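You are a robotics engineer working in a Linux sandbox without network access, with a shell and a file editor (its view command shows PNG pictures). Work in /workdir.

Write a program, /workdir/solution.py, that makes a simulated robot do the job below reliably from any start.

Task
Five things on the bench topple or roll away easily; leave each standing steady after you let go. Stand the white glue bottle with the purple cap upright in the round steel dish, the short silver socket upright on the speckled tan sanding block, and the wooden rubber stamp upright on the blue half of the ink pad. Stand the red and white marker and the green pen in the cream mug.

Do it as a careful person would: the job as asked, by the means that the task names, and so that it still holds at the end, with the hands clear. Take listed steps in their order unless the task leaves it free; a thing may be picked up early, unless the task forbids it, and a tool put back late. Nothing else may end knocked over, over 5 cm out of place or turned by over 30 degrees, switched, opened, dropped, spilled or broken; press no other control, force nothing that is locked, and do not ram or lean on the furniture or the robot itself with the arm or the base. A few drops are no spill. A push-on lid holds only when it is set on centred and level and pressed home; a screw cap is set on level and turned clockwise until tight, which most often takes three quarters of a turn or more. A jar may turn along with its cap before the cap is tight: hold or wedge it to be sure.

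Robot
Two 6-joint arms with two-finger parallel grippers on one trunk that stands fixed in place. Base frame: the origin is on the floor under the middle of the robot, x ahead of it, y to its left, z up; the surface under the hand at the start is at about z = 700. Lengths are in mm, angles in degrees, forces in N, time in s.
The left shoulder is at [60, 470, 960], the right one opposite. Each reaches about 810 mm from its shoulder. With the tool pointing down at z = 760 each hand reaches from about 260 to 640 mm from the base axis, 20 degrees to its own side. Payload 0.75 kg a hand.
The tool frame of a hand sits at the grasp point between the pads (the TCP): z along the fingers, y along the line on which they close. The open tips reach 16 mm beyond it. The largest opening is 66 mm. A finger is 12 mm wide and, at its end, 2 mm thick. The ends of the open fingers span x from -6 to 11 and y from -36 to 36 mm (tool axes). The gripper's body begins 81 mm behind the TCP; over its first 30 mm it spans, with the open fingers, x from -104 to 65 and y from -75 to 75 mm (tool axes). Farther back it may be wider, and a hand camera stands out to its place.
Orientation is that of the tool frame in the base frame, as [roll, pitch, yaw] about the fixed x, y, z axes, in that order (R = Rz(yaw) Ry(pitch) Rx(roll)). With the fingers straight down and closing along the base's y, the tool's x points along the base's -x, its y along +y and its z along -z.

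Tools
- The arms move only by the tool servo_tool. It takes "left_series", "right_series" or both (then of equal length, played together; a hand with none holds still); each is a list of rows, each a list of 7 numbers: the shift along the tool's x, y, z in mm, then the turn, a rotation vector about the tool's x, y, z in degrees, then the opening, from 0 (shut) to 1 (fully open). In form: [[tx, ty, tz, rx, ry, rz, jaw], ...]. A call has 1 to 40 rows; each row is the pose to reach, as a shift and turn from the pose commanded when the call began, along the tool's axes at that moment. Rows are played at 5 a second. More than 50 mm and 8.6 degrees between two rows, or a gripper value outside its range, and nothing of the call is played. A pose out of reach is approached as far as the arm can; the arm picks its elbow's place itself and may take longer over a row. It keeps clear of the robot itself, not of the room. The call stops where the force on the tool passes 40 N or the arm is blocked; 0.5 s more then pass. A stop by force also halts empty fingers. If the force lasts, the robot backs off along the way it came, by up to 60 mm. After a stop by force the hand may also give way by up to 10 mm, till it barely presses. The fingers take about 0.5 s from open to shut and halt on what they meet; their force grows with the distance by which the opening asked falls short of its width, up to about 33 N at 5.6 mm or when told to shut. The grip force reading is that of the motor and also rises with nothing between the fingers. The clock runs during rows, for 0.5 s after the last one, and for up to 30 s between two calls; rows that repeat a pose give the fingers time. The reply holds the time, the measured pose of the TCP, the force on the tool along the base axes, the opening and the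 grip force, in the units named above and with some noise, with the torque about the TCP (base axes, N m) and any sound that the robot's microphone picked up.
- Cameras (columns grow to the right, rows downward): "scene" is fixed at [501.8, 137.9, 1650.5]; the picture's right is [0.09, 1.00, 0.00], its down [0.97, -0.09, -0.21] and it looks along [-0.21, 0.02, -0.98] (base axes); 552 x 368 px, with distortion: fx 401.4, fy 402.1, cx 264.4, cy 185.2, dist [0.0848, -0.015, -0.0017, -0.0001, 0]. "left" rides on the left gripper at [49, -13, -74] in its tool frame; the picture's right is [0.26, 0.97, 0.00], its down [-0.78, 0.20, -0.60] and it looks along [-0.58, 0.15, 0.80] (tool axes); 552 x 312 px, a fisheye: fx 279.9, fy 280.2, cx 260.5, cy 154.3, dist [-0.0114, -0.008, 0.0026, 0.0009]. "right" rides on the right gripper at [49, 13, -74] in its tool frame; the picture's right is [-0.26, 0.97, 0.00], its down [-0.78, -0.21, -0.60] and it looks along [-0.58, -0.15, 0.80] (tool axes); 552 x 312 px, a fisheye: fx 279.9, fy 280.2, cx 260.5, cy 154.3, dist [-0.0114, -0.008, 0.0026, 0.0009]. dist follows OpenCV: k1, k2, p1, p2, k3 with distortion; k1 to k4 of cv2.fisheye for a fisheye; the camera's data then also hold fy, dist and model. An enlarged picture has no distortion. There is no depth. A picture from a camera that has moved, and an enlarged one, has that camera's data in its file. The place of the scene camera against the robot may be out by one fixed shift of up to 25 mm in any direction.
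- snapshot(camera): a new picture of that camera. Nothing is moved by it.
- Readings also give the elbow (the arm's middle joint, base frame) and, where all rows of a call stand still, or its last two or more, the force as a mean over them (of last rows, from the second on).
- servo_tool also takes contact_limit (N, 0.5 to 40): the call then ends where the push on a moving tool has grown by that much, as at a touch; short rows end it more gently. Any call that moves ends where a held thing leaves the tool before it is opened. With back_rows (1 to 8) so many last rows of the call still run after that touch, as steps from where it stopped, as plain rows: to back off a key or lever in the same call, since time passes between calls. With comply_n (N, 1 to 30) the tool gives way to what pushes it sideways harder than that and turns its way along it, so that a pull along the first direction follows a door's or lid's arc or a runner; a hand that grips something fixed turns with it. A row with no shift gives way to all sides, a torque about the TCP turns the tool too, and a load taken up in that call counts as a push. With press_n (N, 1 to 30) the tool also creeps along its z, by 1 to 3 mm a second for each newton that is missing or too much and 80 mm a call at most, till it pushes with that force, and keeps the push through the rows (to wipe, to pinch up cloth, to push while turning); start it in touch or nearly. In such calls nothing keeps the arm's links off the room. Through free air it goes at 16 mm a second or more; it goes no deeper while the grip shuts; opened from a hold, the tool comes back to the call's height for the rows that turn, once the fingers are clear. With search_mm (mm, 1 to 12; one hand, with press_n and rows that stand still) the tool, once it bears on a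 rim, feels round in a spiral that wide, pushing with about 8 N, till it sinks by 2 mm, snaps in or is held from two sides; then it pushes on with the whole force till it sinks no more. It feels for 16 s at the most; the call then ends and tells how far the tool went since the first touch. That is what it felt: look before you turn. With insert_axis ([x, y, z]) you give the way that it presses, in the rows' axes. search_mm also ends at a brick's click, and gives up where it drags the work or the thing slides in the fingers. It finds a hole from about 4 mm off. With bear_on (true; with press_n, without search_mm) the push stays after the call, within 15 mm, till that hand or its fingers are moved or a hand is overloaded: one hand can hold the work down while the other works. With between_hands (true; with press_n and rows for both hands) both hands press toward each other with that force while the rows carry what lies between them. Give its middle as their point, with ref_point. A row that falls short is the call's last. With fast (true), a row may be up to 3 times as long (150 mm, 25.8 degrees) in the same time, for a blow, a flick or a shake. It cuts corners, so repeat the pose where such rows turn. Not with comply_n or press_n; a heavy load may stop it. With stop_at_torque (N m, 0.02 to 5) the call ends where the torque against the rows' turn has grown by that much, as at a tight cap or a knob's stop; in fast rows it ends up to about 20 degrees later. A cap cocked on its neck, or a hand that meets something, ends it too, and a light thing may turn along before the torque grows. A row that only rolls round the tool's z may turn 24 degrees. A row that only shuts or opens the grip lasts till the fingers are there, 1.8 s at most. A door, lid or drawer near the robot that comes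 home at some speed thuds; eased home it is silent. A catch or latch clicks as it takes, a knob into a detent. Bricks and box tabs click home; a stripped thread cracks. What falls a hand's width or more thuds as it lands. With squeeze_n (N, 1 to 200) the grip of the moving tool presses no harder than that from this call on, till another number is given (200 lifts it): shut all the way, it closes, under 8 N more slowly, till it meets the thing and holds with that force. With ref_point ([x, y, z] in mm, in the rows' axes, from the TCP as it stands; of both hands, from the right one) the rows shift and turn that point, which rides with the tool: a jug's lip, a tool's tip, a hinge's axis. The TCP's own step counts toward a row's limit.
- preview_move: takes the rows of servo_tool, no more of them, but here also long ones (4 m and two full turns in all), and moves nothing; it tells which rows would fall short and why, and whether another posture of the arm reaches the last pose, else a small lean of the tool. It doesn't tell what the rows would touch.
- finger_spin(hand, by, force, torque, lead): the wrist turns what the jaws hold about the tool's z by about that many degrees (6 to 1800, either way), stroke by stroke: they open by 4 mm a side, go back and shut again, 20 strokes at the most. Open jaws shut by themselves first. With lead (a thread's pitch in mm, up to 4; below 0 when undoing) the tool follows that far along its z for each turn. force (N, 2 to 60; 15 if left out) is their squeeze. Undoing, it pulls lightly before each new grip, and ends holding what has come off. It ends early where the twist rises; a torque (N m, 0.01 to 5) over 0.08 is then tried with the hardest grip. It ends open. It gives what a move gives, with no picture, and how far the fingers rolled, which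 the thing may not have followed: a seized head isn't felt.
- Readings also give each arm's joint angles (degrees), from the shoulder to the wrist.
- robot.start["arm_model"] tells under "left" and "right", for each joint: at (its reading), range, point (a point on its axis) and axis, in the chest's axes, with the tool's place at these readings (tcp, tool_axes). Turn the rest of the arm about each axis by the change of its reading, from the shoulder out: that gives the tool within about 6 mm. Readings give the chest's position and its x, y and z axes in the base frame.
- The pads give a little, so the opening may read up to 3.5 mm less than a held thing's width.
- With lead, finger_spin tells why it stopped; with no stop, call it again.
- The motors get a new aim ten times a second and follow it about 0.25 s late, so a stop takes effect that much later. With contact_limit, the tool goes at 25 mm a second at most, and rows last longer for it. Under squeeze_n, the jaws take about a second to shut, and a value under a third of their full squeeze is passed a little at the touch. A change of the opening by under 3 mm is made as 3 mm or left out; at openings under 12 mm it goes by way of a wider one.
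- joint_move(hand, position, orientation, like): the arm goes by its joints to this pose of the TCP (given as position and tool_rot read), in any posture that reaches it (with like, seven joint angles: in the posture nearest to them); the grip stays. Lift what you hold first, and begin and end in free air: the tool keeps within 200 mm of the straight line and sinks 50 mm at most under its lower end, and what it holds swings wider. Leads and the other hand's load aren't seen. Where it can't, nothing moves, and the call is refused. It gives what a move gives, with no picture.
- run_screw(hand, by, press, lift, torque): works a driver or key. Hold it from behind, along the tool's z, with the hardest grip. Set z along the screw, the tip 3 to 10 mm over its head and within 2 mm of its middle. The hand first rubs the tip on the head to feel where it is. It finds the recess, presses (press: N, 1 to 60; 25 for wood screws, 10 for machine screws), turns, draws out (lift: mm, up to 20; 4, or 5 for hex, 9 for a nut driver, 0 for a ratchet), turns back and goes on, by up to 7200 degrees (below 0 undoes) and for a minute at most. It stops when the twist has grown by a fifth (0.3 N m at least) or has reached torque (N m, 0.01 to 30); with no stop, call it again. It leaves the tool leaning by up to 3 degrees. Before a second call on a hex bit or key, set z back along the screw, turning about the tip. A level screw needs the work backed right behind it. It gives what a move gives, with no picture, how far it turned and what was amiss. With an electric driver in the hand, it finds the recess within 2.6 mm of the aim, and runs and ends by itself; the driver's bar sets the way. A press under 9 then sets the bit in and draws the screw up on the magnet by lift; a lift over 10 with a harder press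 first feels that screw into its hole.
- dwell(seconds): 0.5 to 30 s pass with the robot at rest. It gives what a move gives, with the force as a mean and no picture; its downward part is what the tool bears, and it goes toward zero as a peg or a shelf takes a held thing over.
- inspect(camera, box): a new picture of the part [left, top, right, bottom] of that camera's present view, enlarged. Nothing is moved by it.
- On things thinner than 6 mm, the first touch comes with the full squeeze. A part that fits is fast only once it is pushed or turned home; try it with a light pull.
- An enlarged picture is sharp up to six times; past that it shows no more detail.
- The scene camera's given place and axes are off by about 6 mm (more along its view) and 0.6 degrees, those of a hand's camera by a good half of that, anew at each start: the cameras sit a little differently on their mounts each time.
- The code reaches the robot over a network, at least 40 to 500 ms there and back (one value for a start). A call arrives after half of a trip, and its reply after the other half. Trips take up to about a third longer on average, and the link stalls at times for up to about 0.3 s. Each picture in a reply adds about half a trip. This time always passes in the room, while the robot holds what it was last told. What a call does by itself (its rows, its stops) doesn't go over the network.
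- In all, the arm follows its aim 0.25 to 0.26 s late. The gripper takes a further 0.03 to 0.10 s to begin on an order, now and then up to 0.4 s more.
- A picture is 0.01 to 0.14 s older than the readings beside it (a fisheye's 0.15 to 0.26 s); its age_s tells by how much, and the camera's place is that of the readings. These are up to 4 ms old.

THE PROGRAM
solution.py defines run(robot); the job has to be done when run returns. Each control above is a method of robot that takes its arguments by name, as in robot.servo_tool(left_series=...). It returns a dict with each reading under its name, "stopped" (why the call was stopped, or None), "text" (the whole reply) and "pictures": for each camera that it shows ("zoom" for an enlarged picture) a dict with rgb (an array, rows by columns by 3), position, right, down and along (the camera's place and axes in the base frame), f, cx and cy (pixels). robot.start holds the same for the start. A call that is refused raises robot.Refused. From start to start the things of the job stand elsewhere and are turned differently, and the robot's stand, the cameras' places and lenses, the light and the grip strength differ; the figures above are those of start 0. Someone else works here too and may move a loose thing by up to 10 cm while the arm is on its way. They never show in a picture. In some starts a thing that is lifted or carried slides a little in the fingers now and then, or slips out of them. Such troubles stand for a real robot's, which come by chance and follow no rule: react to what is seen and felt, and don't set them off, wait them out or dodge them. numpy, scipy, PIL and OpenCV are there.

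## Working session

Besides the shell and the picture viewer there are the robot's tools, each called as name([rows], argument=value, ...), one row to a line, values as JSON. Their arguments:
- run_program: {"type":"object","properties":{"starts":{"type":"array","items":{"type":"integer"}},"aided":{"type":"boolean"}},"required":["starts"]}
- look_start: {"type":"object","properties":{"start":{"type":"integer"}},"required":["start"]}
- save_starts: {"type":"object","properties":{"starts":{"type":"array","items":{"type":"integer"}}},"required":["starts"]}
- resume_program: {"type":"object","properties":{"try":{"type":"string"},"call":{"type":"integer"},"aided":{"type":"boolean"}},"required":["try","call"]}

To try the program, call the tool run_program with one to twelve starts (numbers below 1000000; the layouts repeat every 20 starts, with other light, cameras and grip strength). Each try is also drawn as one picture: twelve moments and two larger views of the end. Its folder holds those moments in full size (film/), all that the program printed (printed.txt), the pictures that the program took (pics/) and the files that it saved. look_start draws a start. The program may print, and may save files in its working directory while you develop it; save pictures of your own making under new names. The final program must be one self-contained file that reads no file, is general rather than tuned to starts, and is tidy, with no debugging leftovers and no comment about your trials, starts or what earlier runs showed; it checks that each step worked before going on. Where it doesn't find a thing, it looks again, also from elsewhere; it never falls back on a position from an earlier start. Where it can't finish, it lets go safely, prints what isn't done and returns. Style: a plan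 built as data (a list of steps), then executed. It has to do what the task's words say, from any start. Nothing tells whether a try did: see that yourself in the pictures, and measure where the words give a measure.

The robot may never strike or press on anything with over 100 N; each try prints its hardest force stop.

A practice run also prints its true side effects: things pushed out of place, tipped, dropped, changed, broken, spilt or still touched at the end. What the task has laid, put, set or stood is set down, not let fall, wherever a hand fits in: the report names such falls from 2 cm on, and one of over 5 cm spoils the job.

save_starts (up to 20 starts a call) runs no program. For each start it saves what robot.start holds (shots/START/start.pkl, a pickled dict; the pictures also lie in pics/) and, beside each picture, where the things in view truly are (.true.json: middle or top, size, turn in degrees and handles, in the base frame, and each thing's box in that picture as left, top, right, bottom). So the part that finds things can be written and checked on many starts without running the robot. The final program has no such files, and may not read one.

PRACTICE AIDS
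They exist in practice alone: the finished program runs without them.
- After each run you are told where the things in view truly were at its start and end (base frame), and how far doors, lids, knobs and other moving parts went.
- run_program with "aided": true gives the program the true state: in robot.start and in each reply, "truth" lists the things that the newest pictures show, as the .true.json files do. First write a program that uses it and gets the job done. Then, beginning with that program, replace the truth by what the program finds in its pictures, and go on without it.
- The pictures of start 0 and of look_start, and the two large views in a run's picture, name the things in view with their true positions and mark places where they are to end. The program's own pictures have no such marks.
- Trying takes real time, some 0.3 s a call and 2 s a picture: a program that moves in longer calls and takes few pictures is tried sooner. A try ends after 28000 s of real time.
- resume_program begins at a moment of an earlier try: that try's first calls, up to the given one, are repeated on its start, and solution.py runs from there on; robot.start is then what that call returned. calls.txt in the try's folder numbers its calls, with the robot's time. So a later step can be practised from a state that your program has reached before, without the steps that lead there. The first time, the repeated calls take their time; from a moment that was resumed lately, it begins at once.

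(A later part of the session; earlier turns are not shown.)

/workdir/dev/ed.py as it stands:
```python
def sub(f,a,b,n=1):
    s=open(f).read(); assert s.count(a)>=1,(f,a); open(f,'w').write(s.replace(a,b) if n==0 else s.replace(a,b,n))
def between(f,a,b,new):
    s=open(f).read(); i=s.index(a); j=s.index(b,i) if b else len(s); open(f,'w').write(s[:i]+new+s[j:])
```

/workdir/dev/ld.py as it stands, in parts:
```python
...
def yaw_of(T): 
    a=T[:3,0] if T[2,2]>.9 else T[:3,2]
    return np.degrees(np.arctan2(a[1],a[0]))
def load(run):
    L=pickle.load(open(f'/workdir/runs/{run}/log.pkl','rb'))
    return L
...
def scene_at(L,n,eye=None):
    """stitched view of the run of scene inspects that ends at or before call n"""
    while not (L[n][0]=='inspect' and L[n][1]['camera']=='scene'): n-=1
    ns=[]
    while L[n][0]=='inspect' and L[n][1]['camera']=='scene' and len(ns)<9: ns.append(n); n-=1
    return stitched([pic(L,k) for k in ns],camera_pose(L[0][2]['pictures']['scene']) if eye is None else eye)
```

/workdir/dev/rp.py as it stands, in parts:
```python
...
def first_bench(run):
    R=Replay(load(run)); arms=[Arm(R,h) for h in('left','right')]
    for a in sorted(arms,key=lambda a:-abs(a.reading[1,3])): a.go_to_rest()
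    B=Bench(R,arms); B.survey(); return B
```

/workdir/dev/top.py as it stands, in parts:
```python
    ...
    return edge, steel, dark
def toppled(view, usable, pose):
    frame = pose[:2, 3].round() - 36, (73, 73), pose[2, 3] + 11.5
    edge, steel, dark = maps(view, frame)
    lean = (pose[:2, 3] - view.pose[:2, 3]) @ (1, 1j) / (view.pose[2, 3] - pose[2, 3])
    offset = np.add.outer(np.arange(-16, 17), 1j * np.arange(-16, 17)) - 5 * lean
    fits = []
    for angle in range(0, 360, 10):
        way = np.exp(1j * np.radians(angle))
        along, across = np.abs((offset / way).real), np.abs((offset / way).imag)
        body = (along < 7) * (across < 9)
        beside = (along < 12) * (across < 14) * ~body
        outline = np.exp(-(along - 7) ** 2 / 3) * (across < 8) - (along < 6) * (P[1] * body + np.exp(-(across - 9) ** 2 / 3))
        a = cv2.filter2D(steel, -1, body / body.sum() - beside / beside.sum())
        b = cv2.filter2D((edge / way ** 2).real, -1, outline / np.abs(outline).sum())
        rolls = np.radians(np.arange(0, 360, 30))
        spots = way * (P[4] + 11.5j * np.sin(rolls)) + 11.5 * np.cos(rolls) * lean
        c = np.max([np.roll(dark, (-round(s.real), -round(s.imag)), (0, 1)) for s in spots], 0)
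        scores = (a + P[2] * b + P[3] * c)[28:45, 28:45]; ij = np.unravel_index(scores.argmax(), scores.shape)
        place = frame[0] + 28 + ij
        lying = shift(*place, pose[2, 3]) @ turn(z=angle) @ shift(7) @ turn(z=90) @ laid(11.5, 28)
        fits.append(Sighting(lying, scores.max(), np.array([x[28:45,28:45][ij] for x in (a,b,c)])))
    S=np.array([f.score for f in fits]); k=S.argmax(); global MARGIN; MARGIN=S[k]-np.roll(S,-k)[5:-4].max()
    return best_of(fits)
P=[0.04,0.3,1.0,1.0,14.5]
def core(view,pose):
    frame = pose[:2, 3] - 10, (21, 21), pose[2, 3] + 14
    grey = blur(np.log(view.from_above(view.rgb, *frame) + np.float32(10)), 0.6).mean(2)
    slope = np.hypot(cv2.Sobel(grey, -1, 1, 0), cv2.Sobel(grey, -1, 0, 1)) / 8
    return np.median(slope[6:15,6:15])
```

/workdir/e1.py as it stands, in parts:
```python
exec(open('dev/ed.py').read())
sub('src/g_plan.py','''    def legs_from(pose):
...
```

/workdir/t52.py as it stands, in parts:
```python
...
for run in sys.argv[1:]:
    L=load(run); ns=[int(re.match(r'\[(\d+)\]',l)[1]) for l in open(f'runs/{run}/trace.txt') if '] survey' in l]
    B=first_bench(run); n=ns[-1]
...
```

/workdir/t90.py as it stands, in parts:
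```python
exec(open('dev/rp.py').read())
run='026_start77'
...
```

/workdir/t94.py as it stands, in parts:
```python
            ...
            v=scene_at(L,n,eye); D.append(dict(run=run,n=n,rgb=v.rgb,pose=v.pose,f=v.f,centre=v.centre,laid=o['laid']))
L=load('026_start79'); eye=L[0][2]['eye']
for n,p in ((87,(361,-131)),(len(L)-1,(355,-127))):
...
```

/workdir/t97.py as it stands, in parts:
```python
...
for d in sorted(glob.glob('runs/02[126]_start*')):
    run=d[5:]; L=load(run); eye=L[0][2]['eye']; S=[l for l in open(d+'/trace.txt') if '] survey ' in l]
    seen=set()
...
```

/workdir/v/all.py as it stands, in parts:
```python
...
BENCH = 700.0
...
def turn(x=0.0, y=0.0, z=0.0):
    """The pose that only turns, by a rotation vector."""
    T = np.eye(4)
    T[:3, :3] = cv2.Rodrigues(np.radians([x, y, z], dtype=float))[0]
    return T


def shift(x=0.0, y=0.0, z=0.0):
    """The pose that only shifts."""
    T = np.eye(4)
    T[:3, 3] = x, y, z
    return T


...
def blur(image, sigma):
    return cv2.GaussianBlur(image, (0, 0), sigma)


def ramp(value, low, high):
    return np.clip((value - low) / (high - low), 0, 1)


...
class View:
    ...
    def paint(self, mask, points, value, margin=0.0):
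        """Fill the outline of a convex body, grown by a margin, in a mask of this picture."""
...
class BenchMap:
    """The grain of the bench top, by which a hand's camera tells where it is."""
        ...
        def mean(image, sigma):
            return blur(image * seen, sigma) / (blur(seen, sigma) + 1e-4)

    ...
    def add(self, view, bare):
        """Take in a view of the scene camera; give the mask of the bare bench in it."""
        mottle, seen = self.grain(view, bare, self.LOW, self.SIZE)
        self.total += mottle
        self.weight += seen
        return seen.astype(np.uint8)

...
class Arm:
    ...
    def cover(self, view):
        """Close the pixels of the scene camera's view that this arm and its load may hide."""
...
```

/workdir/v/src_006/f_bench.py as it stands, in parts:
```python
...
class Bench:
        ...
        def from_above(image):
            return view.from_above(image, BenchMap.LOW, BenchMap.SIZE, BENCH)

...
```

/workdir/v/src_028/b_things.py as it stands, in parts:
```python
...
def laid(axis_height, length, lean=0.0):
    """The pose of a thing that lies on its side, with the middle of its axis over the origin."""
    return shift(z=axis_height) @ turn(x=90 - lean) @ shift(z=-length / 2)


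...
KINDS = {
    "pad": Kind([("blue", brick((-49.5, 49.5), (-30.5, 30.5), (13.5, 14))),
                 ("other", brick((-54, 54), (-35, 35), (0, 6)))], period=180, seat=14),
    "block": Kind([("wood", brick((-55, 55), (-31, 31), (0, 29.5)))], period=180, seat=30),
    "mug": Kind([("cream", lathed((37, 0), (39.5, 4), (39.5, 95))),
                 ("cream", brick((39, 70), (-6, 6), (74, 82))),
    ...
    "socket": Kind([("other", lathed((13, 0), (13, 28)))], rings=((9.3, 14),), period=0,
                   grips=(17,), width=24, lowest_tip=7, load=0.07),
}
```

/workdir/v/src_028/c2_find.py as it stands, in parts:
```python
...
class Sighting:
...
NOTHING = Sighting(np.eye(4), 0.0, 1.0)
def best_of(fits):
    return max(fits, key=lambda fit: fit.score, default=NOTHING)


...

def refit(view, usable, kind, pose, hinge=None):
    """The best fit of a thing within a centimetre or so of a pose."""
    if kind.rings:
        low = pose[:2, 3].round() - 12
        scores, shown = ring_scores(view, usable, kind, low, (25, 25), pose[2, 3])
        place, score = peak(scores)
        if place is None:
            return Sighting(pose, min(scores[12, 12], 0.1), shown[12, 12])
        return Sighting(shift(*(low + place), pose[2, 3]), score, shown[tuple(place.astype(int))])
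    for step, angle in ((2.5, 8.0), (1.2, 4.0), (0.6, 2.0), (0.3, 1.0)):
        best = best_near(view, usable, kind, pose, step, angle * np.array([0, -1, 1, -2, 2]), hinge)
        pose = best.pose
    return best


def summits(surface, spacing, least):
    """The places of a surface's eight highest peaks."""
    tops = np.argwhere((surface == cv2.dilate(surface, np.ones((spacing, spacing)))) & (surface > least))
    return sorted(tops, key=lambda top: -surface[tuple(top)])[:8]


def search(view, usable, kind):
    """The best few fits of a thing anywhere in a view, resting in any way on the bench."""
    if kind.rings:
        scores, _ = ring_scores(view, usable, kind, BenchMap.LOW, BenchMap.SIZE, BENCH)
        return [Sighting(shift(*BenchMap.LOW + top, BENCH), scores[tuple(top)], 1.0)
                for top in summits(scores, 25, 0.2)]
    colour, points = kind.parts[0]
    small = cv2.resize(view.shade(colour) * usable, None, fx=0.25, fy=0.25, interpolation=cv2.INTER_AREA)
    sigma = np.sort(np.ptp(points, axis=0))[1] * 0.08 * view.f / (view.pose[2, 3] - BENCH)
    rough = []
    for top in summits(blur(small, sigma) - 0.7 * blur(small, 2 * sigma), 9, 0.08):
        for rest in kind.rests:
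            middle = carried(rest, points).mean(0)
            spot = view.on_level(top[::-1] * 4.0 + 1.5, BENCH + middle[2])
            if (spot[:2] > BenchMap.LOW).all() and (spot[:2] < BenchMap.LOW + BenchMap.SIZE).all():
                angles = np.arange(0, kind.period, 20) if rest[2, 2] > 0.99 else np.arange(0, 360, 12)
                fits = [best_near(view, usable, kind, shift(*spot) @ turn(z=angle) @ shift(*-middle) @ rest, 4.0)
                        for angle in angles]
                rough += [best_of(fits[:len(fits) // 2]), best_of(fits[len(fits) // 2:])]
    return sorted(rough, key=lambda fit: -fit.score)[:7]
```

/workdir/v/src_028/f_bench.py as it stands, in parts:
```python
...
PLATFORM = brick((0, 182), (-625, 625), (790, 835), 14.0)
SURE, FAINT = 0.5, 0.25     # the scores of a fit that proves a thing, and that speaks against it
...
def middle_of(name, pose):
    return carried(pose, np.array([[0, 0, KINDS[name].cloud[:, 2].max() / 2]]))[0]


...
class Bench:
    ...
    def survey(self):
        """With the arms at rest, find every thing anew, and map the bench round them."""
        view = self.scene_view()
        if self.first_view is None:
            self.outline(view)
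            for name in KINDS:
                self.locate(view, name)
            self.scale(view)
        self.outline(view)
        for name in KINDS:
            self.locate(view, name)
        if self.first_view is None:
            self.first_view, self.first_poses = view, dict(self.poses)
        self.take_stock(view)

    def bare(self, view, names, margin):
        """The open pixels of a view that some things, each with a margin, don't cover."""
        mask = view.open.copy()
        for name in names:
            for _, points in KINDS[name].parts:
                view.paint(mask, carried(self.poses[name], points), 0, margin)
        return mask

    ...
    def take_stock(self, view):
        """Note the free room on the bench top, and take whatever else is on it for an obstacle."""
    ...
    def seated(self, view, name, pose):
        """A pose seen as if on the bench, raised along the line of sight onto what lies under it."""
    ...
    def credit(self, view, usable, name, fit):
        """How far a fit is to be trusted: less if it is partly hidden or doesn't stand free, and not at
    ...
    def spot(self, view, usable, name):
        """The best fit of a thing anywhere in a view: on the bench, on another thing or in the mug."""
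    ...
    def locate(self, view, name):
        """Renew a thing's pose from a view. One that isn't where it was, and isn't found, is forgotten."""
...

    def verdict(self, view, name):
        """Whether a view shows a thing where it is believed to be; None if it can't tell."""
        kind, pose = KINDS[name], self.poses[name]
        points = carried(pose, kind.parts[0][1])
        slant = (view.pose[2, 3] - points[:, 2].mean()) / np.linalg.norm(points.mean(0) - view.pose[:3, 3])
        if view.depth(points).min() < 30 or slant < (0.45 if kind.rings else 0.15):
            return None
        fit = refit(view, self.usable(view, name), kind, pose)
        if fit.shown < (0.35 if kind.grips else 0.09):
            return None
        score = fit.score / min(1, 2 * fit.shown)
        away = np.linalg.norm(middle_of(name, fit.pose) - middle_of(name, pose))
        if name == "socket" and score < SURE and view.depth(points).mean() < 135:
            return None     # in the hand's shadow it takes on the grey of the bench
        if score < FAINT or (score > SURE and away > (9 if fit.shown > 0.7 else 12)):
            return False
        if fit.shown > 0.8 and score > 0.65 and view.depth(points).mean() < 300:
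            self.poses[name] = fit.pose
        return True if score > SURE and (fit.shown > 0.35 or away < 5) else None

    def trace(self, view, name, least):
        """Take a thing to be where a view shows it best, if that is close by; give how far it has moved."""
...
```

View /workdir/v/m.png

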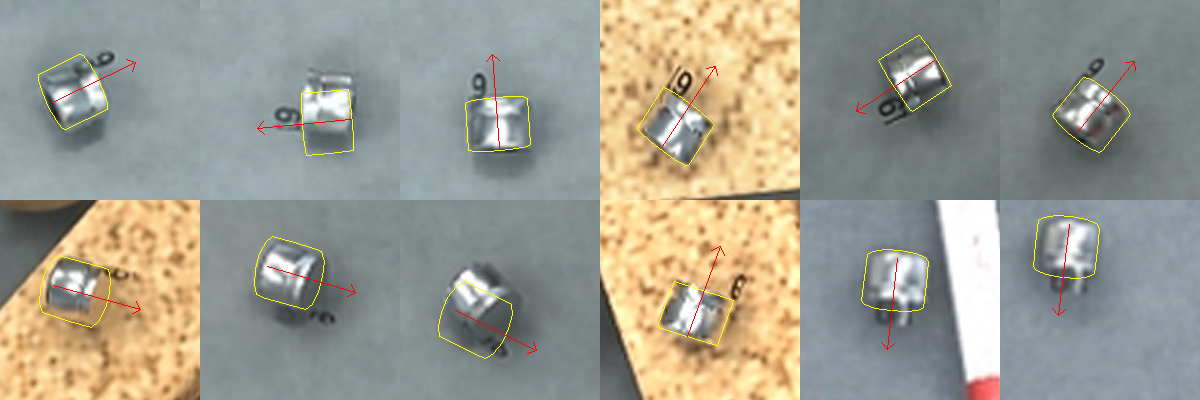

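```bash
cd /workdir && cat > e2.py <<'E'
exec(open('dev/ed.py').read())
sub('src/b_things.py','''                   grips=(17,), width=24, lowest_tip=7, load=0.07),''','''                   lying=(laid(11.5, 28),), grips=(17,), width=24, lowest_tip=7, load=0.07),''')
sub('src/c2_find.py','''def refit(view, usable, kind, pose, hinge=None):
    """The best fit of a thing within a centimetre or so of a pose."""
    if kind.rings:
''','''def toppled(view, usable, pose):
    """The best fit of the socket on its side near a pose, seen from above. Lying, it shows a bright,
    streaky, square-cut body, and its size in dark print beyond the upper end of that."""
    middle = (pose @ shift(z=7))[:3, 3]
    frame = middle[:2].round() - 40, (81, 81), middle[2]
    level = blur(np.log(view.from_above(view.rgb, *frame) + np.float32(10)), 0.6)
    grey, tan = level.mean(2), ramp(level[..., 0] - level[..., 2], 0.2, 0.4)
    slope = view.from_above(usable, *frame) * (cv2.Sobel(grey, -1, 0, 1) + 1j * cv2.Sobel(grey, -1, 1, 0)) / 8
    edge = slope ** 2 / (np.abs(slope) ** 2 + 0.04 ** 2)
    steel = view.from_above(usable, *frame) * (1 - tan) * ramp(grey - np.median(grey) + np.median(tan), 0.03, 0.2)
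    gleam = cv2.dilate(np.float32(blur(steel, 1.5) > 0.5), np.ones((5, 5)))
    ink = blur(ramp(cv2.morphologyEx(grey, cv2.MORPH_BLACKHAT, np.ones((5, 5))), 0.06, 0.4) * (1 - gleam), 2.5)
    parallax = (middle - view.pose[:3, 3])[:2] @ (1, 1j) / (view.pose[2, 3] - middle[2])
    offset = np.add.outer(np.arange(-20, 21), 1j * np.arange(-20, 21)) - 5 * parallax
    angles, rolls, scores = np.arange(0, 360, 10), np.radians(np.arange(0, 360, 30)), []
    for way in np.exp(1j * np.radians(angles)):
        along, across = np.abs((offset / way).real), np.abs((offset / way).imag)
        body = (along < 7) & (across < 9)
        beside = (along < 12) & (across < 14) & ~body
        ends, sides = np.exp(-(along - 7) ** 2 / 3) * (across < 8), np.exp(-(across - 9) ** 2 / 3) * (along < 6)
        outline = ends - sides - 0.3 * body * (along < 6)
        spots = way * (14.5 + 11.5j * np.sin(rolls)) + 11.5 * np.cos(rolls) * parallax
        scores.append(cv2.filter2D(steel, -1, body / body.sum() - beside / beside.sum())
                      + cv2.filter2D((edge / way ** 2).real, -1, outline / np.abs(outline).sum())
                      + np.max([np.roll(ink, (-round(spot.real), -round(spot.imag)), (0, 1)) for spot in spots], 0))
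    scores = np.array(scores)[:, 26:55, 26:55]
    k, i, j = np.unravel_index(scores.argmax(), scores.shape)
    streaks = np.median(np.abs(slope[i + 22:i + 31, j + 22:j + 31]))     # standing, it shows a smooth disc
    found = shift(*frame[0] + 26 + (i, j), middle[2]) @ turn(z=angles[k]) @ turn(y=90) @ shift(z=-7)
    return Sighting(found, 0.8 * scores.max() * ramp(streaks, 0.02, 0.05), 1.0)


def refit(view, usable, kind, pose, hinge=None):
    """The best fit of a thing within a centimetre or so of a pose."""
    if kind.rings and pose[2, 2] < 0.9:
        return toppled(view, usable, pose)
    if kind.rings:
''')
sub('src/c2_find.py','''def summits(surface, spacing, least):
    """The places of a surface's eight highest peaks."""''','''def summits(surface, spacing, least, count):
    """The places of a surface's highest peaks."""''')
sub('src/c2_find.py',"key=lambda top: -surface[tuple(top)])[:8]","key=lambda top: -surface[tuple(top)])[:count]")
sub('src/c2_find.py',"def search(view, usable, kind):","def search(view, usable, kind, count=8):")
sub('src/c2_find.py',"summits(scores, 25, 0.2)","summits(scores, 25, 0.2, count)")
sub('src/c2_find.py',"9, 0.08):","9, 0.08, count):")
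sub('src/f_bench.py','''            self.first_view, self.first_poses = view, dict(self.poses)
        self.take_stock(view)
''','''            self.first_view, self.first_poses = view, dict(self.poses)
        self.locate_toppled(view)
        self.take_stock(view)
''')
sub('src/f_bench.py','''    def verdict(self, view, name):
        """Whether a view shows a thing where it is believed to be; None if it can't tell."""
        kind, pose = KINDS[name], self.poses[name]
''','''    def locate_toppled(self, view):
        """Unless the socket is plainly seen, look for it on its side, where the first view shows nothing like it."""
        kind, usable = KINDS["socket"], self.bare(view, self.poses.keys() - {"socket", "block", "pad"}, 3.0)
        if "socket" in self.poses and refit(view, usable, kind, self.poses["socket"]).score > 0.7:
            return
        fits = [toppled(view, usable, self.seated(view, "socket", fit.pose @ kind.lying[0]))
                for fit in search(view, usable, kind, count=60)]
        fit = best_of(fit for fit in fits if fit.score > SURE and self.credit(view, usable, "socket", fit) > 0.6
                      and toppled(self.first_view, self.first_view.open, fit.pose).score < 0.6 * fit.score)
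        if fit is not NOTHING:
            self.poses["socket"] = fit.pose

    def verdict(self, view, name):
        """Whether a view shows a thing where it is believed to be; None if it can't tell."""
        kind, pose = KINDS[name], self.poses[name]
        if kind.rings and pose[2, 2] < 0.9:
            return True     # from the side it only mirrors the bench, so the grip will have to tell
''')
E
python3 e2.py; awk 'length>119{print FILENAME": "FNR": "length}' src/*.py
cat > t98.py <<'E'
exec(open('dev/rp.py').read())
import re
K=KINDS['socket']
def cands(B,v):
    usable=B.bare(v,B.poses.keys()-{'socket','block','pad'},3.0); out=[]
    for i,f in enumerate(search(v,usable,K,count=60)):
        t=toppled(v,usable,B.seated(v,'socket',f.pose@K.lying[0]))
        if t.score>0.35:
            old=toppled(B.first_view,B.first_view.open,t.pose).score
            if old<0.75*t.score: out.append((i,round(float(t.score),2),round(float(old),2),round(float(B.credit(v,usable,'socket',t)),2),middle_of('socket',t.pose).round().astype(int).tolist(),round(yaw_of(t.pose))))
    return out
for run in sys.argv[1:]:
    B=first_bench(run); L=load(run)
    ns=[n for n,(c,k,o) in enumerate(L) if 'laid' in o] or ([87,len(L)-1] if run=='026_start79' else [int(l[1:l.index(']')]) for l in open(f'runs/{run}/trace.txt') if '] survey ' in l][1:])
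    for n in ns:
        v=scene_at(L,n,B.eye); v.paint(v.open,PLATFORM-(20,0,0),0)
        for a in B.arms: a.last_seen=1; a.cover(v)
        B.outline(v)
        for name in KINDS: B.locate(v,name)
        t=time.time(); was=B.poses.get('socket'); B.locate_toppled(v); now=B.poses.get('socket'); t=time.time()-t
        lay=L[n][2].get('laid')
        print(run,n,'LYING' if now is not None and now[2,2]<.9 else 'none' if now is None else 'up',f'{t:.1f}s',cands(B,v),'' if lay is None else (middle_of('socket',lay).round(),round(yaw_of(lay))),flush=True)
E
(timeout 500 python3 t98.py 027_start0 029_start4 029_start14 026_start79 > v/a.txt 2>&1 &  timeout 500 python3 t98.py 026_start75 026_start76 026_start78 026_start80 026_start81 026_start82 > v/b.txt 2>&1; wait); cat v/a.txt v/b.txt | cut -c1-260
```

```text
027_start0 62 LYING 3.8s [(11, 0.41, 0.0, 0.76, [590, -99, 712], -50), (14, 0.72, 0.0, 0.76, [351, 270, 712], 110), (47, 0.35, 0.0, 0.54, [249, 140, 712], -20)] (array([356., 271., 712.]), 109)
027_start0 110 LYING 3.9s [(2, 0.79, 0.0, 0.76, [397, 91, 712], -90), (17, 0.39, 0.0, 0.76, [590, -100, 712], -60)] (array([390.,  90., 712.]), -101)
027_start0 157 LYING 0.1s [(7, 0.81, 0.0, 0.71, [390, 88, 712], 180), (15, 0.41, 0.0, 0.76, [590, -99, 712], -50)] (array([390.,  89., 712.]), 176)
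027_start0 206 LYING 4.0s [(2, 1.17, 0.36, 0.8, [616, 144, 742], 140), (15, 0.41, 0.0, 0.76, [590, -99, 712], -50)] (array([614., 148., 742.]), 140)
029_start4 63 LYING 4.8s [(8, 0.6, 0.28, 0.63, [762, 215, 712], 170), (11, 0.76, 0.0, 0.8, [270, 119, 712], 70), (25, 0.7, 0.04, 0.8, [575, 74, 742], 140), (42, 0.77, 0.0, 0.8, [270, 119, 712], 70)] (array([267., 121., 712.]), 60)
029_start4 109 LYING 4.8s [(9, 0.6, 0.28, 0.63, [762, 215, 712], 170), (13, 0.75, 0.0, 0.72, [358, 28, 712], -90), (26, 0.69, 0.04, 0.8, [575, 74, 742], 140)] (array([359.,  30., 712.]), -91)
029_start4 155 LYING 4.8s [(0, 1.0, 0.34, 0.8, [557, 106, 741], -160), (11, 0.6, 0.28, 0.62, [762, 215, 712], 170), (53, 1.0, 0.34, 0.8, [557, 106, 742], -160)] (array([556., 106., 742.]), -160)
029_start14 62 LYING 5.0s [(44, 0.85, 0.0, 0.8, [380, -398, 712], 140)] (array([ 385., -393.,  712.]), 140)
029_start14 110 LYING 4.5s [(30, 0.78, 0.0, 0.8, [356, -388, 712], 120)] (array([ 355., -390.,  712.]), 110)
029_start14 160 LYING 4.7s [(2, 1.1, 0.18, 0.8, [548, -108, 742], -130)] (array([ 549., -106.,  742.]), -134)
026_start79 87 none 4.4s [(4, 0.92, 0.0, 0.57, [362, -140, 712], -20), (12, 0.56, 0.3, 0.6, [808, 53, 712], 170)] 
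026_start79 396 LYING 4.5s [(11, 0.52, 0.3, 0.62, [808, 53, 712], 170), (15, 0.36, 0.0, 0.0, [663, -540, 712], 170), (22, 0.44, 0.0, 0.6, [338, 743, 712], 170), (27, 0.72, 0.0, 0.8, [354, -125, 712], 160), (57, 0.39, 0.1, 0.46, [753, 363, 712], 0)] 
026_start75 57 up 0.0s [(8, 0.67, 0.39, 0.62, [742, 5, 712], 170)] 
026_start75 103 up 0.0s [(8, 0.67, 0.39, 0.61, [742, 5, 712], 170), (39, 0.53, 0.0, 0.55, [592, -414, 712], -60)] 
026_start75 151 up 0.0s [(9, 0.65, 0.39, 0.62, [742, 5, 712], 170), (43, 0.56, 0.0, 0.52, [592, -413, 712], -60)] 
026_start75 207 up 0.0s [(10, 0.64, 0.39, 0.62, [742, 5, 712], 170), (22, 0.54, 0.0, 0.53, [592, -413, 712], -60)] 
026_start75 228 up 0.0s [(8, 0.67, 0.39, 0.62, [742, 5, 712], 170), (45, 0.53, 0.0, 0.52, [592, -413, 712], -60)] 
026_start75 262 up 0.0s [(10, 0.67, 0.39, 0.62, [742, 5, 712], 170)] 
026_start75 315 up 0.0s [(9, 0.67, 0.39, 0.62, [742, 5, 712], 170), (56, 0.59, 0.0, 0.51, [592, -413, 712], -60)] 
026_start75 371 up 0.0s [(9, 0.68, 0.39, 0.62, [742, 5, 712], 170)] 
026_start76 65 up 0.0s [(46, 0.37, 0.0, 0.0, [430, -293, 712], -140)] 
026_start76 114 up 0.0s [] 
026_start76 162 up 0.0s [] 
026_start76 221 up 0.0s [] 
026_start76 281 up 0.0s [(19, 0.49, 0.2, 0.62, [224, 17, 712], -40)] 
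026_start78 58 up 0.0s [(26, 0.6, 0.15, 0.5, [185, 110, 712], 50)] 
026_start78 108 up 0.0s [(45, 0.58, 0.15, 0.5, [185, 110, 712], 50)] 
026_start78 161 up 0.0s [] 
026_start78 215 up 0.0s [(57, 0.57, 0.15, 0.5, [185, 110, 712], 50)] 
026_start78 270 up 0.0s [(42, 0.59, 0.15, 0.5, [185, 110, 712], 50)] 
026_start80 66 up 0.0s [(5, 0.52, 0.38, 0.63, [814, 258, 712], 170), (14, 0.36, 0.0, 0.45, [206, 471, 712], 180)] 
026_start80 116 up 0.0s [] 
026_start80 166 up 0.0s [(11, 0.51, 0.38, 0.64, [814, 258, 712], 170)] 
026_start80 226 up 0.0s [] 
026_start80 286 up 0.0s [] 
026_start81 65 up 0.0s [(30, 0.39, 0.0, 0.73, [576, -80, 712], -50)] 
026_start81 115 up 0.0s [] 
026_start81 162 up 0.0s [(36, 0.39, 0.0, 0.73, [576, -80, 712], -50)] 
026_start81 220 up 0.0s [(14, 0.37, 0.0, 0.7, [575, -79, 712], -50)] 
026_start81 280 up 0.0s [(29, 0.42, 0.0, 0.72, [576, -80, 712], -50)] 
026_start82 61 up 0.0s [(9, 0.46, 0.3, 0.8, [576, 53, 742], 120), (48, 0.35, 0.0, 0.54, [204, 700, 712], -100), (59, 0.65, 0.41, 0.51, [692, 540, 712], 120)] 
026_start82 110 up 0.0s [(10, 0.41, 0.27, 0.8, [578, 51, 742], 120), (51, 0.41, 0.02, 0.65, [493, -151, 712], -20), (58, 0.41, 0.0, 0.55, [205, 700, 712], -100)] 
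026_start82 154 up 0.0s [(12, 0.47, 0.29, 0.8, [576, 52, 742], 120), (45, 0.45, 0.31, 0.0, [917, 586, 712], -90)] 
026_start82 211 up 0.0s [(11, 0.47, 0.29, 0.8, [576, 52, 742], 120), (44, 0.44, 0.02, 0.65, [491, -152, 712], -30)] 
026_start82 270 up 0.0s [] 
```

```bash
cd /workdir && cat > e3.py <<'E'
exec(open('dev/ed.py').read())
sub('src/c2_find.py','''def summits(surface, spacing, least, count):''','''def summits(surface, spacing, least, count=8):''')
sub('src/c2_find.py',"def search(view, usable, kind, count=8):","def search(view, usable, kind):")
sub('src/c2_find.py',"summits(scores, 25, 0.2, count)","summits(scores, 25, 0.2)")
sub('src/c2_find.py',"9, 0.08, count):","9, 0.08):")
sub('src/c2_find.py',"middle = (pose @ shift(z=7))[:3, 3]","middle = (pose @ shift(z=14))[:3, 3]")
between('src/f_bench.py','    def locate_toppled','    def verdict','''    def locate_toppled(self, view):
        """Unless the socket is plainly seen, look for it on its side where the bench has changed."""
        kind, usable = KINDS["socket"], self.bare(view, self.poses.keys() - {"socket", "block", "pad"}, 3.0)
        if "socket" in self.poses and refit(view, usable, kind, self.poses["socket"]).score > 0.7:
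            return
        change = np.abs(np.diff([np.log(each.rgb + np.float32(10)) for each in (view, self.first_view)], axis=0)[0])
        change = view.from_above(change.max(2) * usable, BenchMap.LOW, BenchMap.SIZE, BENCH + 12) * self.top
        poses = [self.seated(view, "socket", shift(*BenchMap.LOW + top, BENCH) @ kind.lying[0])
                 for top in summits(blur(change, 4.0), 25, 0.1, count=40)]
        fit = best_of(toppled(view, usable, pose) for pose in poses)
        if fit.score > 0.6:
            self.poses["socket"] = fit.pose

''')
E
python3 e3.py; awk 'length>119{print FILENAME": "FNR": "length}' src/*.py
python3 - <<'E'
s=open('/workdir/t98.py').read()
a=s.index('def cands'); b=s.index('for run in')
s=s[:a]+'''def cands(B,view):
    usable=B.bare(view,B.poses.keys()-{'socket','block','pad'},3.0); out=[]
    change = np.abs(np.diff([np.log(each.rgb + np.float32(10)) for each in (view, B.first_view)], axis=0)[0])
    change = blur(view.from_above(change.max(2) * usable, BenchMap.LOW, BenchMap.SIZE, BENCH + 12) * B.top,4.)
    S=summits(change,25,0.06,60)
    for i,top in enumerate(S):
        t=toppled(view,usable,B.seated(view,'socket',shift(*BenchMap.LOW+top,BENCH)@K.lying[0]))
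        if t.score>0.3: out.append((i,round(float(change[tuple(top)]),2),round(float(t.score),2),middle_of('socket',t.pose).round().astype(int).tolist(),round(yaw_of(t.pose))))
    return len(S),out
'''+s[b:]
open('/workdir/t98.py','w').write(s)
E
(timeout 500 python3 t98.py 027_start0 029_start4 029_start14 026_start79 026_start83 022_start73 > v/a.txt 2>&1 &  timeout 500 python3 t98.py 026_start75 026_start76 026_start78 026_start80 026_start81 026_start82 > v/b.txt 2>&1; wait); cat v/a.txt v/b.txt | grep -v "up .*\[\])" | cut -c1-240; cat v/a.txt v/b.txt | wc -l
```

```text
027_start0 62 LYING 0.3s (2, [(1, 0.35, 0.71, [351, 270, 712], 110)]) (array([356., 271., 712.]), 109)
027_start0 110 LYING 0.3s (2, [(1, 0.3, 0.79, [397, 91, 712], -90)]) (array([390.,  90., 712.]), -101)
027_start0 157 LYING 0.1s (2, [(1, 0.39, 0.78, [390, 88, 712], 180)]) (array([390.,  89., 712.]), 176)
027_start0 206 LYING 0.3s (2, [(0, 0.52, 1.19, [616, 144, 742], 140)]) (array([614., 148., 742.]), 140)
029_start4 63 LYING 0.3s (2, [(0, 0.45, 0.76, [270, 119, 712], 70)]) (array([267., 121., 712.]), 60)
029_start4 109 LYING 0.3s (2, [(0, 0.44, 0.8, [358, 28, 712], -90)]) (array([359.,  30., 712.]), -91)
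029_start4 155 LYING 0.3s (2, [(0, 0.54, 1.01, [557, 106, 742], -160)]) (array([556., 106., 742.]), -160)
029_start14 62 LYING 0.3s (2, [(1, 0.48, 0.85, [380, -398, 712], 140)]) (array([ 385., -393.,  712.]), 140)
029_start14 110 LYING 0.1s (2, [(1, 0.49, 0.78, [356, -388, 712], 120)]) (array([ 355., -390.,  712.]), 110)
029_start14 160 LYING 0.3s (2, [(1, 0.51, 1.1, [548, -108, 742], -130)]) (array([ 549., -106.,  742.]), -134)
026_start79 87 LYING 2.1s (60, [(1, 0.39, 0.92, [362, -140, 712], -20), (5, 0.22, 0.43, [723, 425, 712], -160), (6, 0.19, 0.61, [717, 440, 712], -140), (8, 0.19, 0.61, [762, 302, 712], -150), (10, 0.18, 0.34, [664, 615, 712], 80), (11, 0.18
026_start79 396 LYING 0.1s (60, [(10, 0.37, 0.72, [354, -125, 712], 160), (14, 0.21, 0.5, [759, 310, 712], -150), (15, 0.2, 0.56, [718, 436, 712], -150), (16, 0.19, 0.64, [765, 293, 712], -160), (18, 0.19, 0.34, [701, 503, 712], 90), (19, 0
026_start83 57 up 0.0s (60, [(20, 0.12, 0.46, [582, -468, 712], -10), (25, 0.1, 0.6, [573, -427, 712], 80), (26, 0.1, 0.6, [585, -444, 712], 170), (33, 0.1, 0.5, [525, -434, 712], 50), (37, 0.1, 0.46, [491, -395, 712], 110), (44, 0.1, 0.64,
026_start83 108 up 0.0s (56, [(18, 0.14, 0.36, [621, -375, 712], 20), (24, 0.11, 0.4, [484, -396, 712], 90), (37, 0.11, 0.4, [527, -431, 712], 180), (38, 0.11, 0.4, [515, -439, 712], 50), (43, 0.1, 0.45, [491, -395, 712], 110), (50, 0.09, 0
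026_start83 156 up 0.0s (60, [(25, 0.14, 0.4, [621, -375, 712], 20), (46, 0.11, 0.4, [520, -440, 712], 20), (50, 0.11, 0.49, [529, -440, 712], 0), (59, 0.1, 0.3, [505, -341, 712], 80)]) 
026_start83 212 up 0.0s (60, [(33, 0.12, 0.49, [575, -477, 712], -90), (40, 0.11, 0.31, [533, -429, 712], -170), (44, 0.11, 0.34, [483, -396, 712], 90), (55, 0.1, 0.4, [516, -443, 712], 0), (57, 0.1, 0.44, [502, -492, 712], -60)]) 
026_start83 229 up 0.0s (60, [(16, 0.41, 0.51, [370, 192, 726], 110), (31, 0.15, 0.42, [615, -375, 712], 50), (45, 0.11, 0.49, [539, -427, 712], 90), (49, 0.11, 0.52, [514, -446, 712], 10), (50, 0.11, 0.32, [484, -395, 712], 80)]) 
026_start83 285 up 0.0s (60, [(31, 0.15, 0.34, [619, -371, 712], 50), (34, 0.13, 0.69, [638, -372, 712], -150), (36, 0.12, 0.4, [582, -468, 712], -10), (38, 0.12, 0.37, [640, -370, 712], -140), (52, 0.11, 0.66, [568, -433, 712], 0), (54, 0.
022_start73 59 up 0.0s (60, [(8, 0.1, 0.47, [639, -138, 712], 150), (10, 0.08, 0.86, [594, -211, 712], -90), (11, 0.08, 0.62, [664, -117, 712], 160), (14, 0.08, 0.66, [667, -128, 712], -140), (56, 0.08, 0.42, [514, -143, 712], 60)]) 
022_start73 113 up 0.0s (60, [(17, 0.1, 0.44, [639, -138, 712], 150), (26, 0.08, 0.45, [618, -201, 712], -90), (30, 0.08, 0.41, [577, -185, 712], 0), (44, 0.08, 0.4, [671, -112, 712], 160)]) 
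022_start73 160 up 0.0s (60, [(17, 0.26, 0.54, [428, 380, 712], -70), (26, 0.1, 0.47, [639, -138, 712], 150), (30, 0.08, 0.4, [577, -185, 712], 0), (32, 0.08, 0.67, [667, -128, 712], -140), (37, 0.08, 0.57, [668, -115, 712], 160)]) 
022_start73 218 up 0.0s (60, [(21, 0.27, 0.54, [428, 380, 712], -70), (30, 0.11, 0.46, [641, -137, 712], 140), (31, 0.08, 0.65, [667, -128, 712], -140), (37, 0.08, 0.88, [594, -211, 712], -90), (53, 0.08, 0.39, [673, -123, 712], -160)]) 
022_start73 272 up 0.0s (60, [(22, 0.26, 0.55, [428, 377, 712], -90), (33, 0.1, 0.48, [639, -138, 712], 150), (35, 0.09, 0.64, [667, -128, 712], -140)]) 
022_start73 329 up 0.0s (60, [(35, 0.1, 0.49, [641, -137, 712], 140), (37, 0.09, 0.63, [667, -128, 712], -140), (38, 0.08, 0.52, [636, -140, 712], 90), (39, 0.08, 0.42, [577, -185, 712], 0), (48, 0.08, 0.4, [618, -201, 712], -90), (53, 0.08
026_start75 57 up 0.0s (10, [(5, 0.11, 0.35, [673, 259, 712], -80), (8, 0.09, 0.33, [744, 171, 712], -10), (9, 0.08, 0.36, [523, -150, 712], 0)]) 
026_start75 103 up 0.0s (17, [(7, 0.13, 0.36, [671, 273, 712], 100), (8, 0.12, 0.37, [524, -150, 712], 0), (14, 0.08, 0.42, [554, -58, 712], -170), (15, 0.08, 0.43, [566, -129, 742], 110), (16, 0.07, 0.44, [546, -56, 742], -170)]) 
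026_start75 151 up 0.0s (30, [(14, 0.13, 0.36, [671, 273, 712], 100), (15, 0.12, 0.38, [524, -150, 712], 0), (16, 0.12, 0.33, [665, 281, 712], -80), (18, 0.09, 0.37, [731, 173, 712], 160), (22, 0.08, 0.35, [566, -129, 742], 110), (26, 0.07,
026_start75 207 up 0.0s (32, [(16, 0.13, 0.37, [667, 276, 712], -80), (17, 0.12, 0.35, [524, -150, 712], 0), (18, 0.12, 0.35, [677, 247, 712], -80), (21, 0.1, 0.32, [708, 189, 712], 140), (28, 0.08, 0.37, [566, -129, 742], 110), (29, 0.07, 
026_start75 228 up 0.0s (30, [(16, 0.13, 0.37, [673, 259, 712], -80), (17, 0.12, 0.33, [524, -150, 712], 0), (18, 0.11, 0.35, [688, 242, 712], 150), (21, 0.1, 0.37, [744, 171, 712], -10), (22, 0.09, 0.32, [708, 189, 712], 140), (28, 0.07, 0
026_start75 262 up 0.0s (32, [(17, 0.13, 0.33, [671, 273, 712], 100), (18, 0.13, 0.36, [524, -150, 712], 0), (19, 0.11, 0.35, [668, 276, 712], -80), (28, 0.08, 0.43, [566, -129, 742], 110), (30, 0.07, 0.46, [546, -55, 742], -170)]) 
026_start75 315 up 0.0s (35, [(19, 0.13, 0.38, [689, 240, 712], 150), (20, 0.13, 0.36, [671, 273, 712], 100), (21, 0.12, 0.38, [524, -150, 712], 0), (23, 0.11, 0.34, [700, 202, 712], -60), (31, 0.08, 0.46, [566, -129, 742], 110), (33, 0.07,
026_start75 371 up 0.0s (34, [(18, 0.13, 0.32, [662, 296, 712], 120), (19, 0.12, 0.34, [524, -150, 712], 0), (20, 0.11, 0.35, [688, 242, 712], 150), (21, 0.11, 0.34, [696, 205, 712], -60), (23, 0.1, 0.4, [718, 182, 712], 150), (29, 0.08, 0.
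026_start76 65 up 0.0s (59, [(3, 0.11, 0.48, [750, 466, 712], 150), (7, 0.1, 0.34, [674, 633, 712], 120), (11, 0.09, 0.39, [632, -153, 712], -100), (12, 0.08, 0.38, [545, -198, 712], -40), (15, 0.08, 0.52, [617, -194, 712], 130), (18, 0.08,
026_start76 114 up 0.0s (60, [(8, 0.09, 0.32, [666, 655, 712], 110), (9, 0.09, 0.3, [692, 587, 712], 100), (10, 0.09, 0.36, [659, 674, 712], -80), (12, 0.09, 0.36, [659, 674, 712], -80), (24, 0.08, 0.32, [531, -94, 712], -20), (26, 0.08, 0.
026_start76 162 up 0.0s (60, [(12, 0.1, 0.34, [762, 454, 712], -130), (15, 0.09, 0.31, [702, 549, 712], 110), (19, 0.09, 0.39, [659, 665, 712], -160), (20, 0.09, 0.33, [680, 621, 712], -60), (21, 0.09, 0.34, [665, 656, 712], 110), (22, 0.09
026_start76 221 up 0.0s (60, [(15, 0.11, 0.51, [754, 459, 712], -120), (17, 0.1, 0.33, [762, 449, 712], -160), (18, 0.1, 0.35, [718, 548, 712], 90), (19, 0.1, 0.33, [718, 548, 712], 90), (21, 0.09, 0.42, [648, -156, 712], -50), (22, 0.09, 0
026_start76 281 up 0.0s (60, [(16, 0.11, 0.47, [752, 460, 712], -120), (20, 0.1, 0.32, [691, 554, 712], -150), (23, 0.09, 0.35, [662, 669, 712], 110), (24, 0.09, 0.3, [712, 523, 712], -60), (29, 0.09, 0.42, [632, -156, 712], -90), (38, 0.08
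026_start78 58 up 0.0s (60, [(6, 0.19, 0.49, [614, -378, 712], -170), (35, 0.17, 0.35, [551, -428, 712], 30), (36, 0.17, 0.48, [715, -468, 712], 40), (43, 0.17, 0.37, [544, -460, 712], 0), (44, 0.17, 0.4, [512, -438, 712], 60), (48, 0.17, 0
026_start78 108 up 0.0s (57, [(11, 0.18, 0.49, [560, -468, 712], -90), (26, 0.17, 0.34, [488, -401, 712], 90), (37, 0.17, 0.48, [716, -467, 712], 40), (38, 0.17, 0.37, [544, -460, 712], 0), (40, 0.17, 0.4, [706, -476, 712], 10)]) 
026_start78 161 up 0.0s (60, [(12, 0.19, 0.52, [614, -378, 712], -170), (20, 0.17, 0.42, [566, -432, 712], 20), (28, 0.17, 0.4, [639, -421, 712], 70), (37, 0.17, 0.41, [551, -430, 712], 30), (40, 0.17, 0.49, [715, -468, 712], 40), (41, 0.17
026_start78 215 up 0.0s (60, [(15, 0.19, 0.47, [604, -395, 712], 140), (16, 0.18, 0.51, [560, -468, 712], -90), (27, 0.17, 0.36, [636, -364, 712], 160), (28, 0.17, 0.64, [634, -382, 712], -140), (37, 0.17, 0.4, [488, -401, 712], 90), (43, 0
026_start78 270 up 0.0s (60, [(18, 0.19, 0.44, [605, -395, 712], 140), (21, 0.18, 0.48, [560, -468, 712], -90), (38, 0.17, 0.47, [484, -399, 712], 110), (43, 0.17, 0.49, [715, -468, 712], 40)]) 
026_start80 66 up 0.0s (60, [(4, 0.17, 0.54, [672, -147, 712], 120), (5, 0.14, 0.37, [645, -133, 712], 40), (6, 0.14, 0.46, [584, -112, 712], -60), (17, 0.13, 0.56, [548, -200, 712], 10), (19, 0.13, 0.34, [547, -91, 712], -10), (21, 0.13, 0
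026_start80 116 up 0.0s (60, [(5, 0.18, 0.63, [674, -148, 712], 120), (6, 0.16, 0.51, [682, -126, 712], -150), (7, 0.14, 0.46, [596, -186, 712], -170), (11, 0.13, 0.65, [699, -121, 712], -140), (14, 0.13, 0.49, [584, -112, 712], -60), (17, 
026_start80 166 up 0.0s (60, [(11, 0.18, 0.49, [675, -144, 712], 110), (20, 0.13, 0.58, [706, -119, 712], -140), (23, 0.13, 0.45, [534, -150, 712], -60), (25, 0.13, 0.47, [534, -150, 712], -60), (29, 0.13, 0.36, [547, -90, 712], -10), (32, 
026_start80 226 up 0.0s (60, [(16, 0.14, 0.4, [645, -134, 712], 50), (19, 0.14, 0.47, [584, -112, 712], -60), (21, 0.14, 0.63, [708, -123, 712], -100), (23, 0.14, 0.48, [534, -150, 712], -60), (28, 0.13, 0.37, [547, -90, 712], -10), (33, 0.
026_start80 286 up 0.0s (60, [(17, 0.17, 0.61, [672, -148, 712], 120), (18, 0.15, 0.75, [701, -126, 712], -150), (21, 0.14, 0.69, [696, -117, 712], -140), (22, 0.14, 0.45, [597, -186, 712], -170), (27, 0.14, 0.59, [548, -201, 712], 10), (30
026_start81 65 up 0.0s (47, [(11, 0.13, 0.82, [618, -177, 712], 0), (17, 0.13, 0.44, [605, -161, 712], 0), (39, 0.09, 0.65, [652, -114, 712], 150), (46, 0.06, 0.69, [855, -50, 712], -150)]) 
026_start81 115 up 0.0s (56, [(9, 0.13, 0.46, [531, -124, 712], 80), (10, 0.13, 0.36, [633, -179, 712], -80), (16, 0.13, 0.39, [564, -165, 712], 20), (18, 0.13, 0.4, [604, -161, 712], 0), (23, 0.13, 0.41, [582, -179, 712], 10), (24, 0.13, 0
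026_start81 162 up 0.0s (55, [(18, 0.13, 0.62, [611, -187, 712], -90), (29, 0.13, 0.4, [562, -164, 712], 30), (44, 0.11, 0.33, [580, 214, 712], 0), (47, 0.09, 0.57, [653, -114, 712], 150), (50, 0.08, 0.43, [580, 122, 712], 0), (51, 0.07, 0.
026_start81 220 up 0.0s (54, [(11, 0.29, 0.58, [503, 455, 712], 80), (13, 0.21, 0.39, [575, 209, 712], -90), (19, 0.13, 0.42, [648, -138, 712], 100), (36, 0.13, 0.45, [538, -202, 712], -70), (44, 0.12, 0.31, [549, -170, 712], 10), (49, 0.08
026_start81 280 up 0.0s (60, [(15, 0.26, 0.39, [580, 215, 712], 0), (18, 0.15, 0.31, [536, -68, 712], -130), (22, 0.13, 0.39, [584, -161, 712], 10), (25, 0.13, 0.42, [576, -80, 712], -50), (30, 0.13, 0.46, [582, -179, 712], 10), (49, 0.12, 
026_start82 61 up 0.0s (60, [(4, 0.23, 0.62, [653, 633, 712], -100), (5, 0.23, 0.59, [735, 406, 712], -150), (6, 0.22, 0.33, [632, 610, 712], -70), (7, 0.21, 0.64, [690, 540, 712], 120), (8, 0.2, 0.34, [601, -188, 712], 30), (9, 0.2, 0.4, [
026_start82 110 up 0.0s (60, [(6, 0.24, 0.4, [648, 634, 712], -90), (7, 0.22, 0.51, [662, 610, 712], -160), (9, 0.21, 0.64, [732, 412, 712], -150), (11, 0.2, 0.31, [668, 530, 712], -160), (12, 0.2, 0.36, [668, 532, 712], -160), (14, 0.18, 0
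026_start82 154 up 0.0s (60, [(10, 0.23, 0.67, [738, 400, 712], -150), (11, 0.22, 0.35, [641, 609, 712], 130), (12, 0.22, 0.41, [659, 614, 712], 160), (13, 0.22, 0.45, [648, 634, 712], -90), (14, 0.2, 0.62, [689, 528, 712], -160), (16, 0.2,
026_start82 211 up 0.0s (60, [(14, 0.23, 0.73, [655, 632, 712], -100), (15, 0.23, 0.35, [626, 622, 712], 120), (16, 0.21, 0.58, [737, 402, 712], -150), (17, 0.21, 0.33, [640, 596, 712], -70), (18, 0.21, 0.47, [689, 537, 712], 130), (19, 0.2
026_start82 270 up 0.0s (60, [(17, 0.23, 0.6, [646, 639, 712], 170), (18, 0.22, 0.52, [668, 602, 712], -100), (19, 0.22, 0.35, [716, 402, 712], -150), (20, 0.21, 0.58, [698, 527, 712], -60), (22, 0.18, 0.58, [724, 445, 712], 120), (25, 0.16
57
```

```bash
cd /workdir && cmp solution.py v/solution_028.py && cat > e4.py <<'E'
exec(open('dev/ed.py').read())
between('src/f_bench.py','        change = np.abs(np.diff','        fit = best_of(toppled','''        now, before = (np.log(blur(each.rgb.astype(np.float32), 1.2) + 20) for each in (view, self.first_view))
        change = view.from_above(np.abs(now - before).max(2) * usable, BenchMap.LOW, BenchMap.SIZE, BENCH + 12)
        poses = [self.seated(view, "socket", shift(*BenchMap.LOW + top, BENCH) @ kind.lying[0])
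                 for top in summits(blur(change * self.top, 4.0), 25, 0.16, count=40)]
''')
E
python3 e4.py; awk 'length>119{print FILENAME": "FNR": "length}' src/*.py
python3 - <<'E'
s=open('/workdir/t98.py').read()
a=s.index('    change = np.abs'); b=s.index('    for i,top')
s=s[:a]+'''    now, before = (np.log(blur(each.rgb.astype(np.float32), 1.2) + 20) for each in (view, B.first_view))
    change = blur(view.from_above(np.abs(now - before).max(2) * usable, BenchMap.LOW, BenchMap.SIZE, BENCH + 12)*B.top,4.)
    S=summits(change,25,0.12,60)
'''+s[b:].replace('t.score>0.3','t.score>0.45')
open('/workdir/t98.py','w').write(s)
E
(timeout 500 python3 t98.py 027_start0 029_start4 029_start14 026_start79 026_start83 022_start73 > v/a.txt 2>&1 &  timeout 500 python3 t98.py 026_start75 026_start76 026_start78 026_start80 026_start81 026_start82 > v/b.txt 2>&1; wait); cat v/a.txt v/b.txt | grep -v "up .*\[\])" | cut -c1-130 | head -30; cat v/a.txt v/b.txt | wc -l
```

```text
027_start0 62 LYING 0.3s (2, [(1, 0.31, 0.71, [351, 270, 712], 110)]) (array([356., 271., 712.]), 109)
027_start0 110 LYING 0.3s (2, [(1, 0.26, 0.79, [397, 91, 712], -90)]) (array([390.,  90., 712.]), -101)
027_start0 157 LYING 0.1s (2, [(1, 0.32, 0.79, [390, 88, 712], 180)]) (array([390.,  89., 712.]), 176)
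027_start0 206 LYING 0.3s (2, [(1, 0.44, 1.19, [616, 144, 742], 140)]) (array([614., 148., 742.]), 140)
029_start4 63 LYING 0.2s (2, [(0, 0.36, 0.76, [270, 119, 712], 70)]) (array([267., 121., 712.]), 60)
029_start4 109 LYING 0.3s (2, [(0, 0.37, 0.8, [358, 28, 712], -90)]) (array([359.,  30., 712.]), -91)
029_start4 155 LYING 0.3s (2, [(0, 0.45, 1.0, [557, 106, 742], -160)]) (array([556., 106., 742.]), -160)
029_start14 62 LYING 0.3s (2, [(1, 0.42, 0.85, [380, -398, 712], 140)]) (array([ 385., -393.,  712.]), 140)
029_start14 110 LYING 0.1s (2, [(1, 0.43, 0.78, [356, -388, 712], 120)]) (array([ 355., -390.,  712.]), 110)
029_start14 160 LYING 0.3s (2, [(1, 0.41, 1.1, [548, -108, 742], -130)]) (array([ 549., -106.,  742.]), -134)
026_start79 87 LYING 0.5s (6, [(2, 0.31, 0.92, [362, -140, 712], -20)]) 
026_start79 396 LYING 0.1s (15, [(10, 0.29, 0.72, [354, -125, 712], 160)]) 
026_start83 212 up 0.0s (26, [(25, 0.13, 0.48, [374, 169, 712], -120)]) 
022_start73 160 up 0.0s (24, [(17, 0.24, 0.54, [428, 380, 712], -70)]) 
022_start73 218 up 0.0s (27, [(21, 0.25, 0.54, [428, 380, 712], -70)]) 
022_start73 272 up 0.0s (30, [(22, 0.24, 0.55, [428, 377, 712], -90)]) 
026_start78 58 up 0.0s (39, [(25, 0.16, 0.5, [560, -468, 712], -90), (36, 0.15, 0.49, [715, -468, 712], 40), (37, 0.15, 0.7, [632,
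026_start78 108 up 0.0s (33, [(21, 0.16, 0.49, [560, -468, 712], -90)]) 
026_start78 161 up 0.0s (39, [(24, 0.16, 0.49, [560, -468, 712], -90), (33, 0.15, 0.49, [715, -468, 712], 40), (36, 0.15, 0.51, [6
026_start78 215 up 0.0s (49, [(31, 0.16, 0.51, [560, -468, 712], -90), (41, 0.15, 0.71, [632, -382, 712], -120), (44, 0.15, 0.49, 
026_start78 270 up 0.0s (47, [(32, 0.16, 0.48, [560, -468, 712], -90), (42, 0.15, 0.49, [715, -468, 712], 40)]) 
026_start80 116 up 0.0s (9, [(6, 0.12, 0.51, [682, -126, 712], -150)]) 
026_start80 166 up 0.0s (16, [(13, 0.12, 0.58, [706, -119, 712], -140)]) 
026_start80 226 up 0.0s (19, [(15, 0.12, 0.63, [708, -123, 712], -100)]) 
026_start80 286 up 0.0s (23, [(18, 0.12, 0.69, [696, -117, 712], -140)]) 
026_start81 220 up 0.0s (16, [(12, 0.25, 0.58, [503, 455, 712], 80)]) 
026_start82 61 up 0.0s (60, [(8, 0.13, 0.68, [583, 53, 742], 40), (39, 0.13, 0.49, [647, -178, 712], -150), (51, 0.13, 1.02, [768,
026_start82 110 up 0.0s (60, [(8, 0.13, 0.55, [637, -177, 712], -140), (17, 0.12, 0.49, [646, -176, 712], -160), (42, 0.12, 0.57, 
026_start82 154 up 0.0s (60, [(28, 0.12, 0.51, [637, -177, 712], -140)]) 
026_start82 211 up 0.0s (50, [(22, 0.12, 0.64, [637, -177, 712], -140)]) 
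57
```

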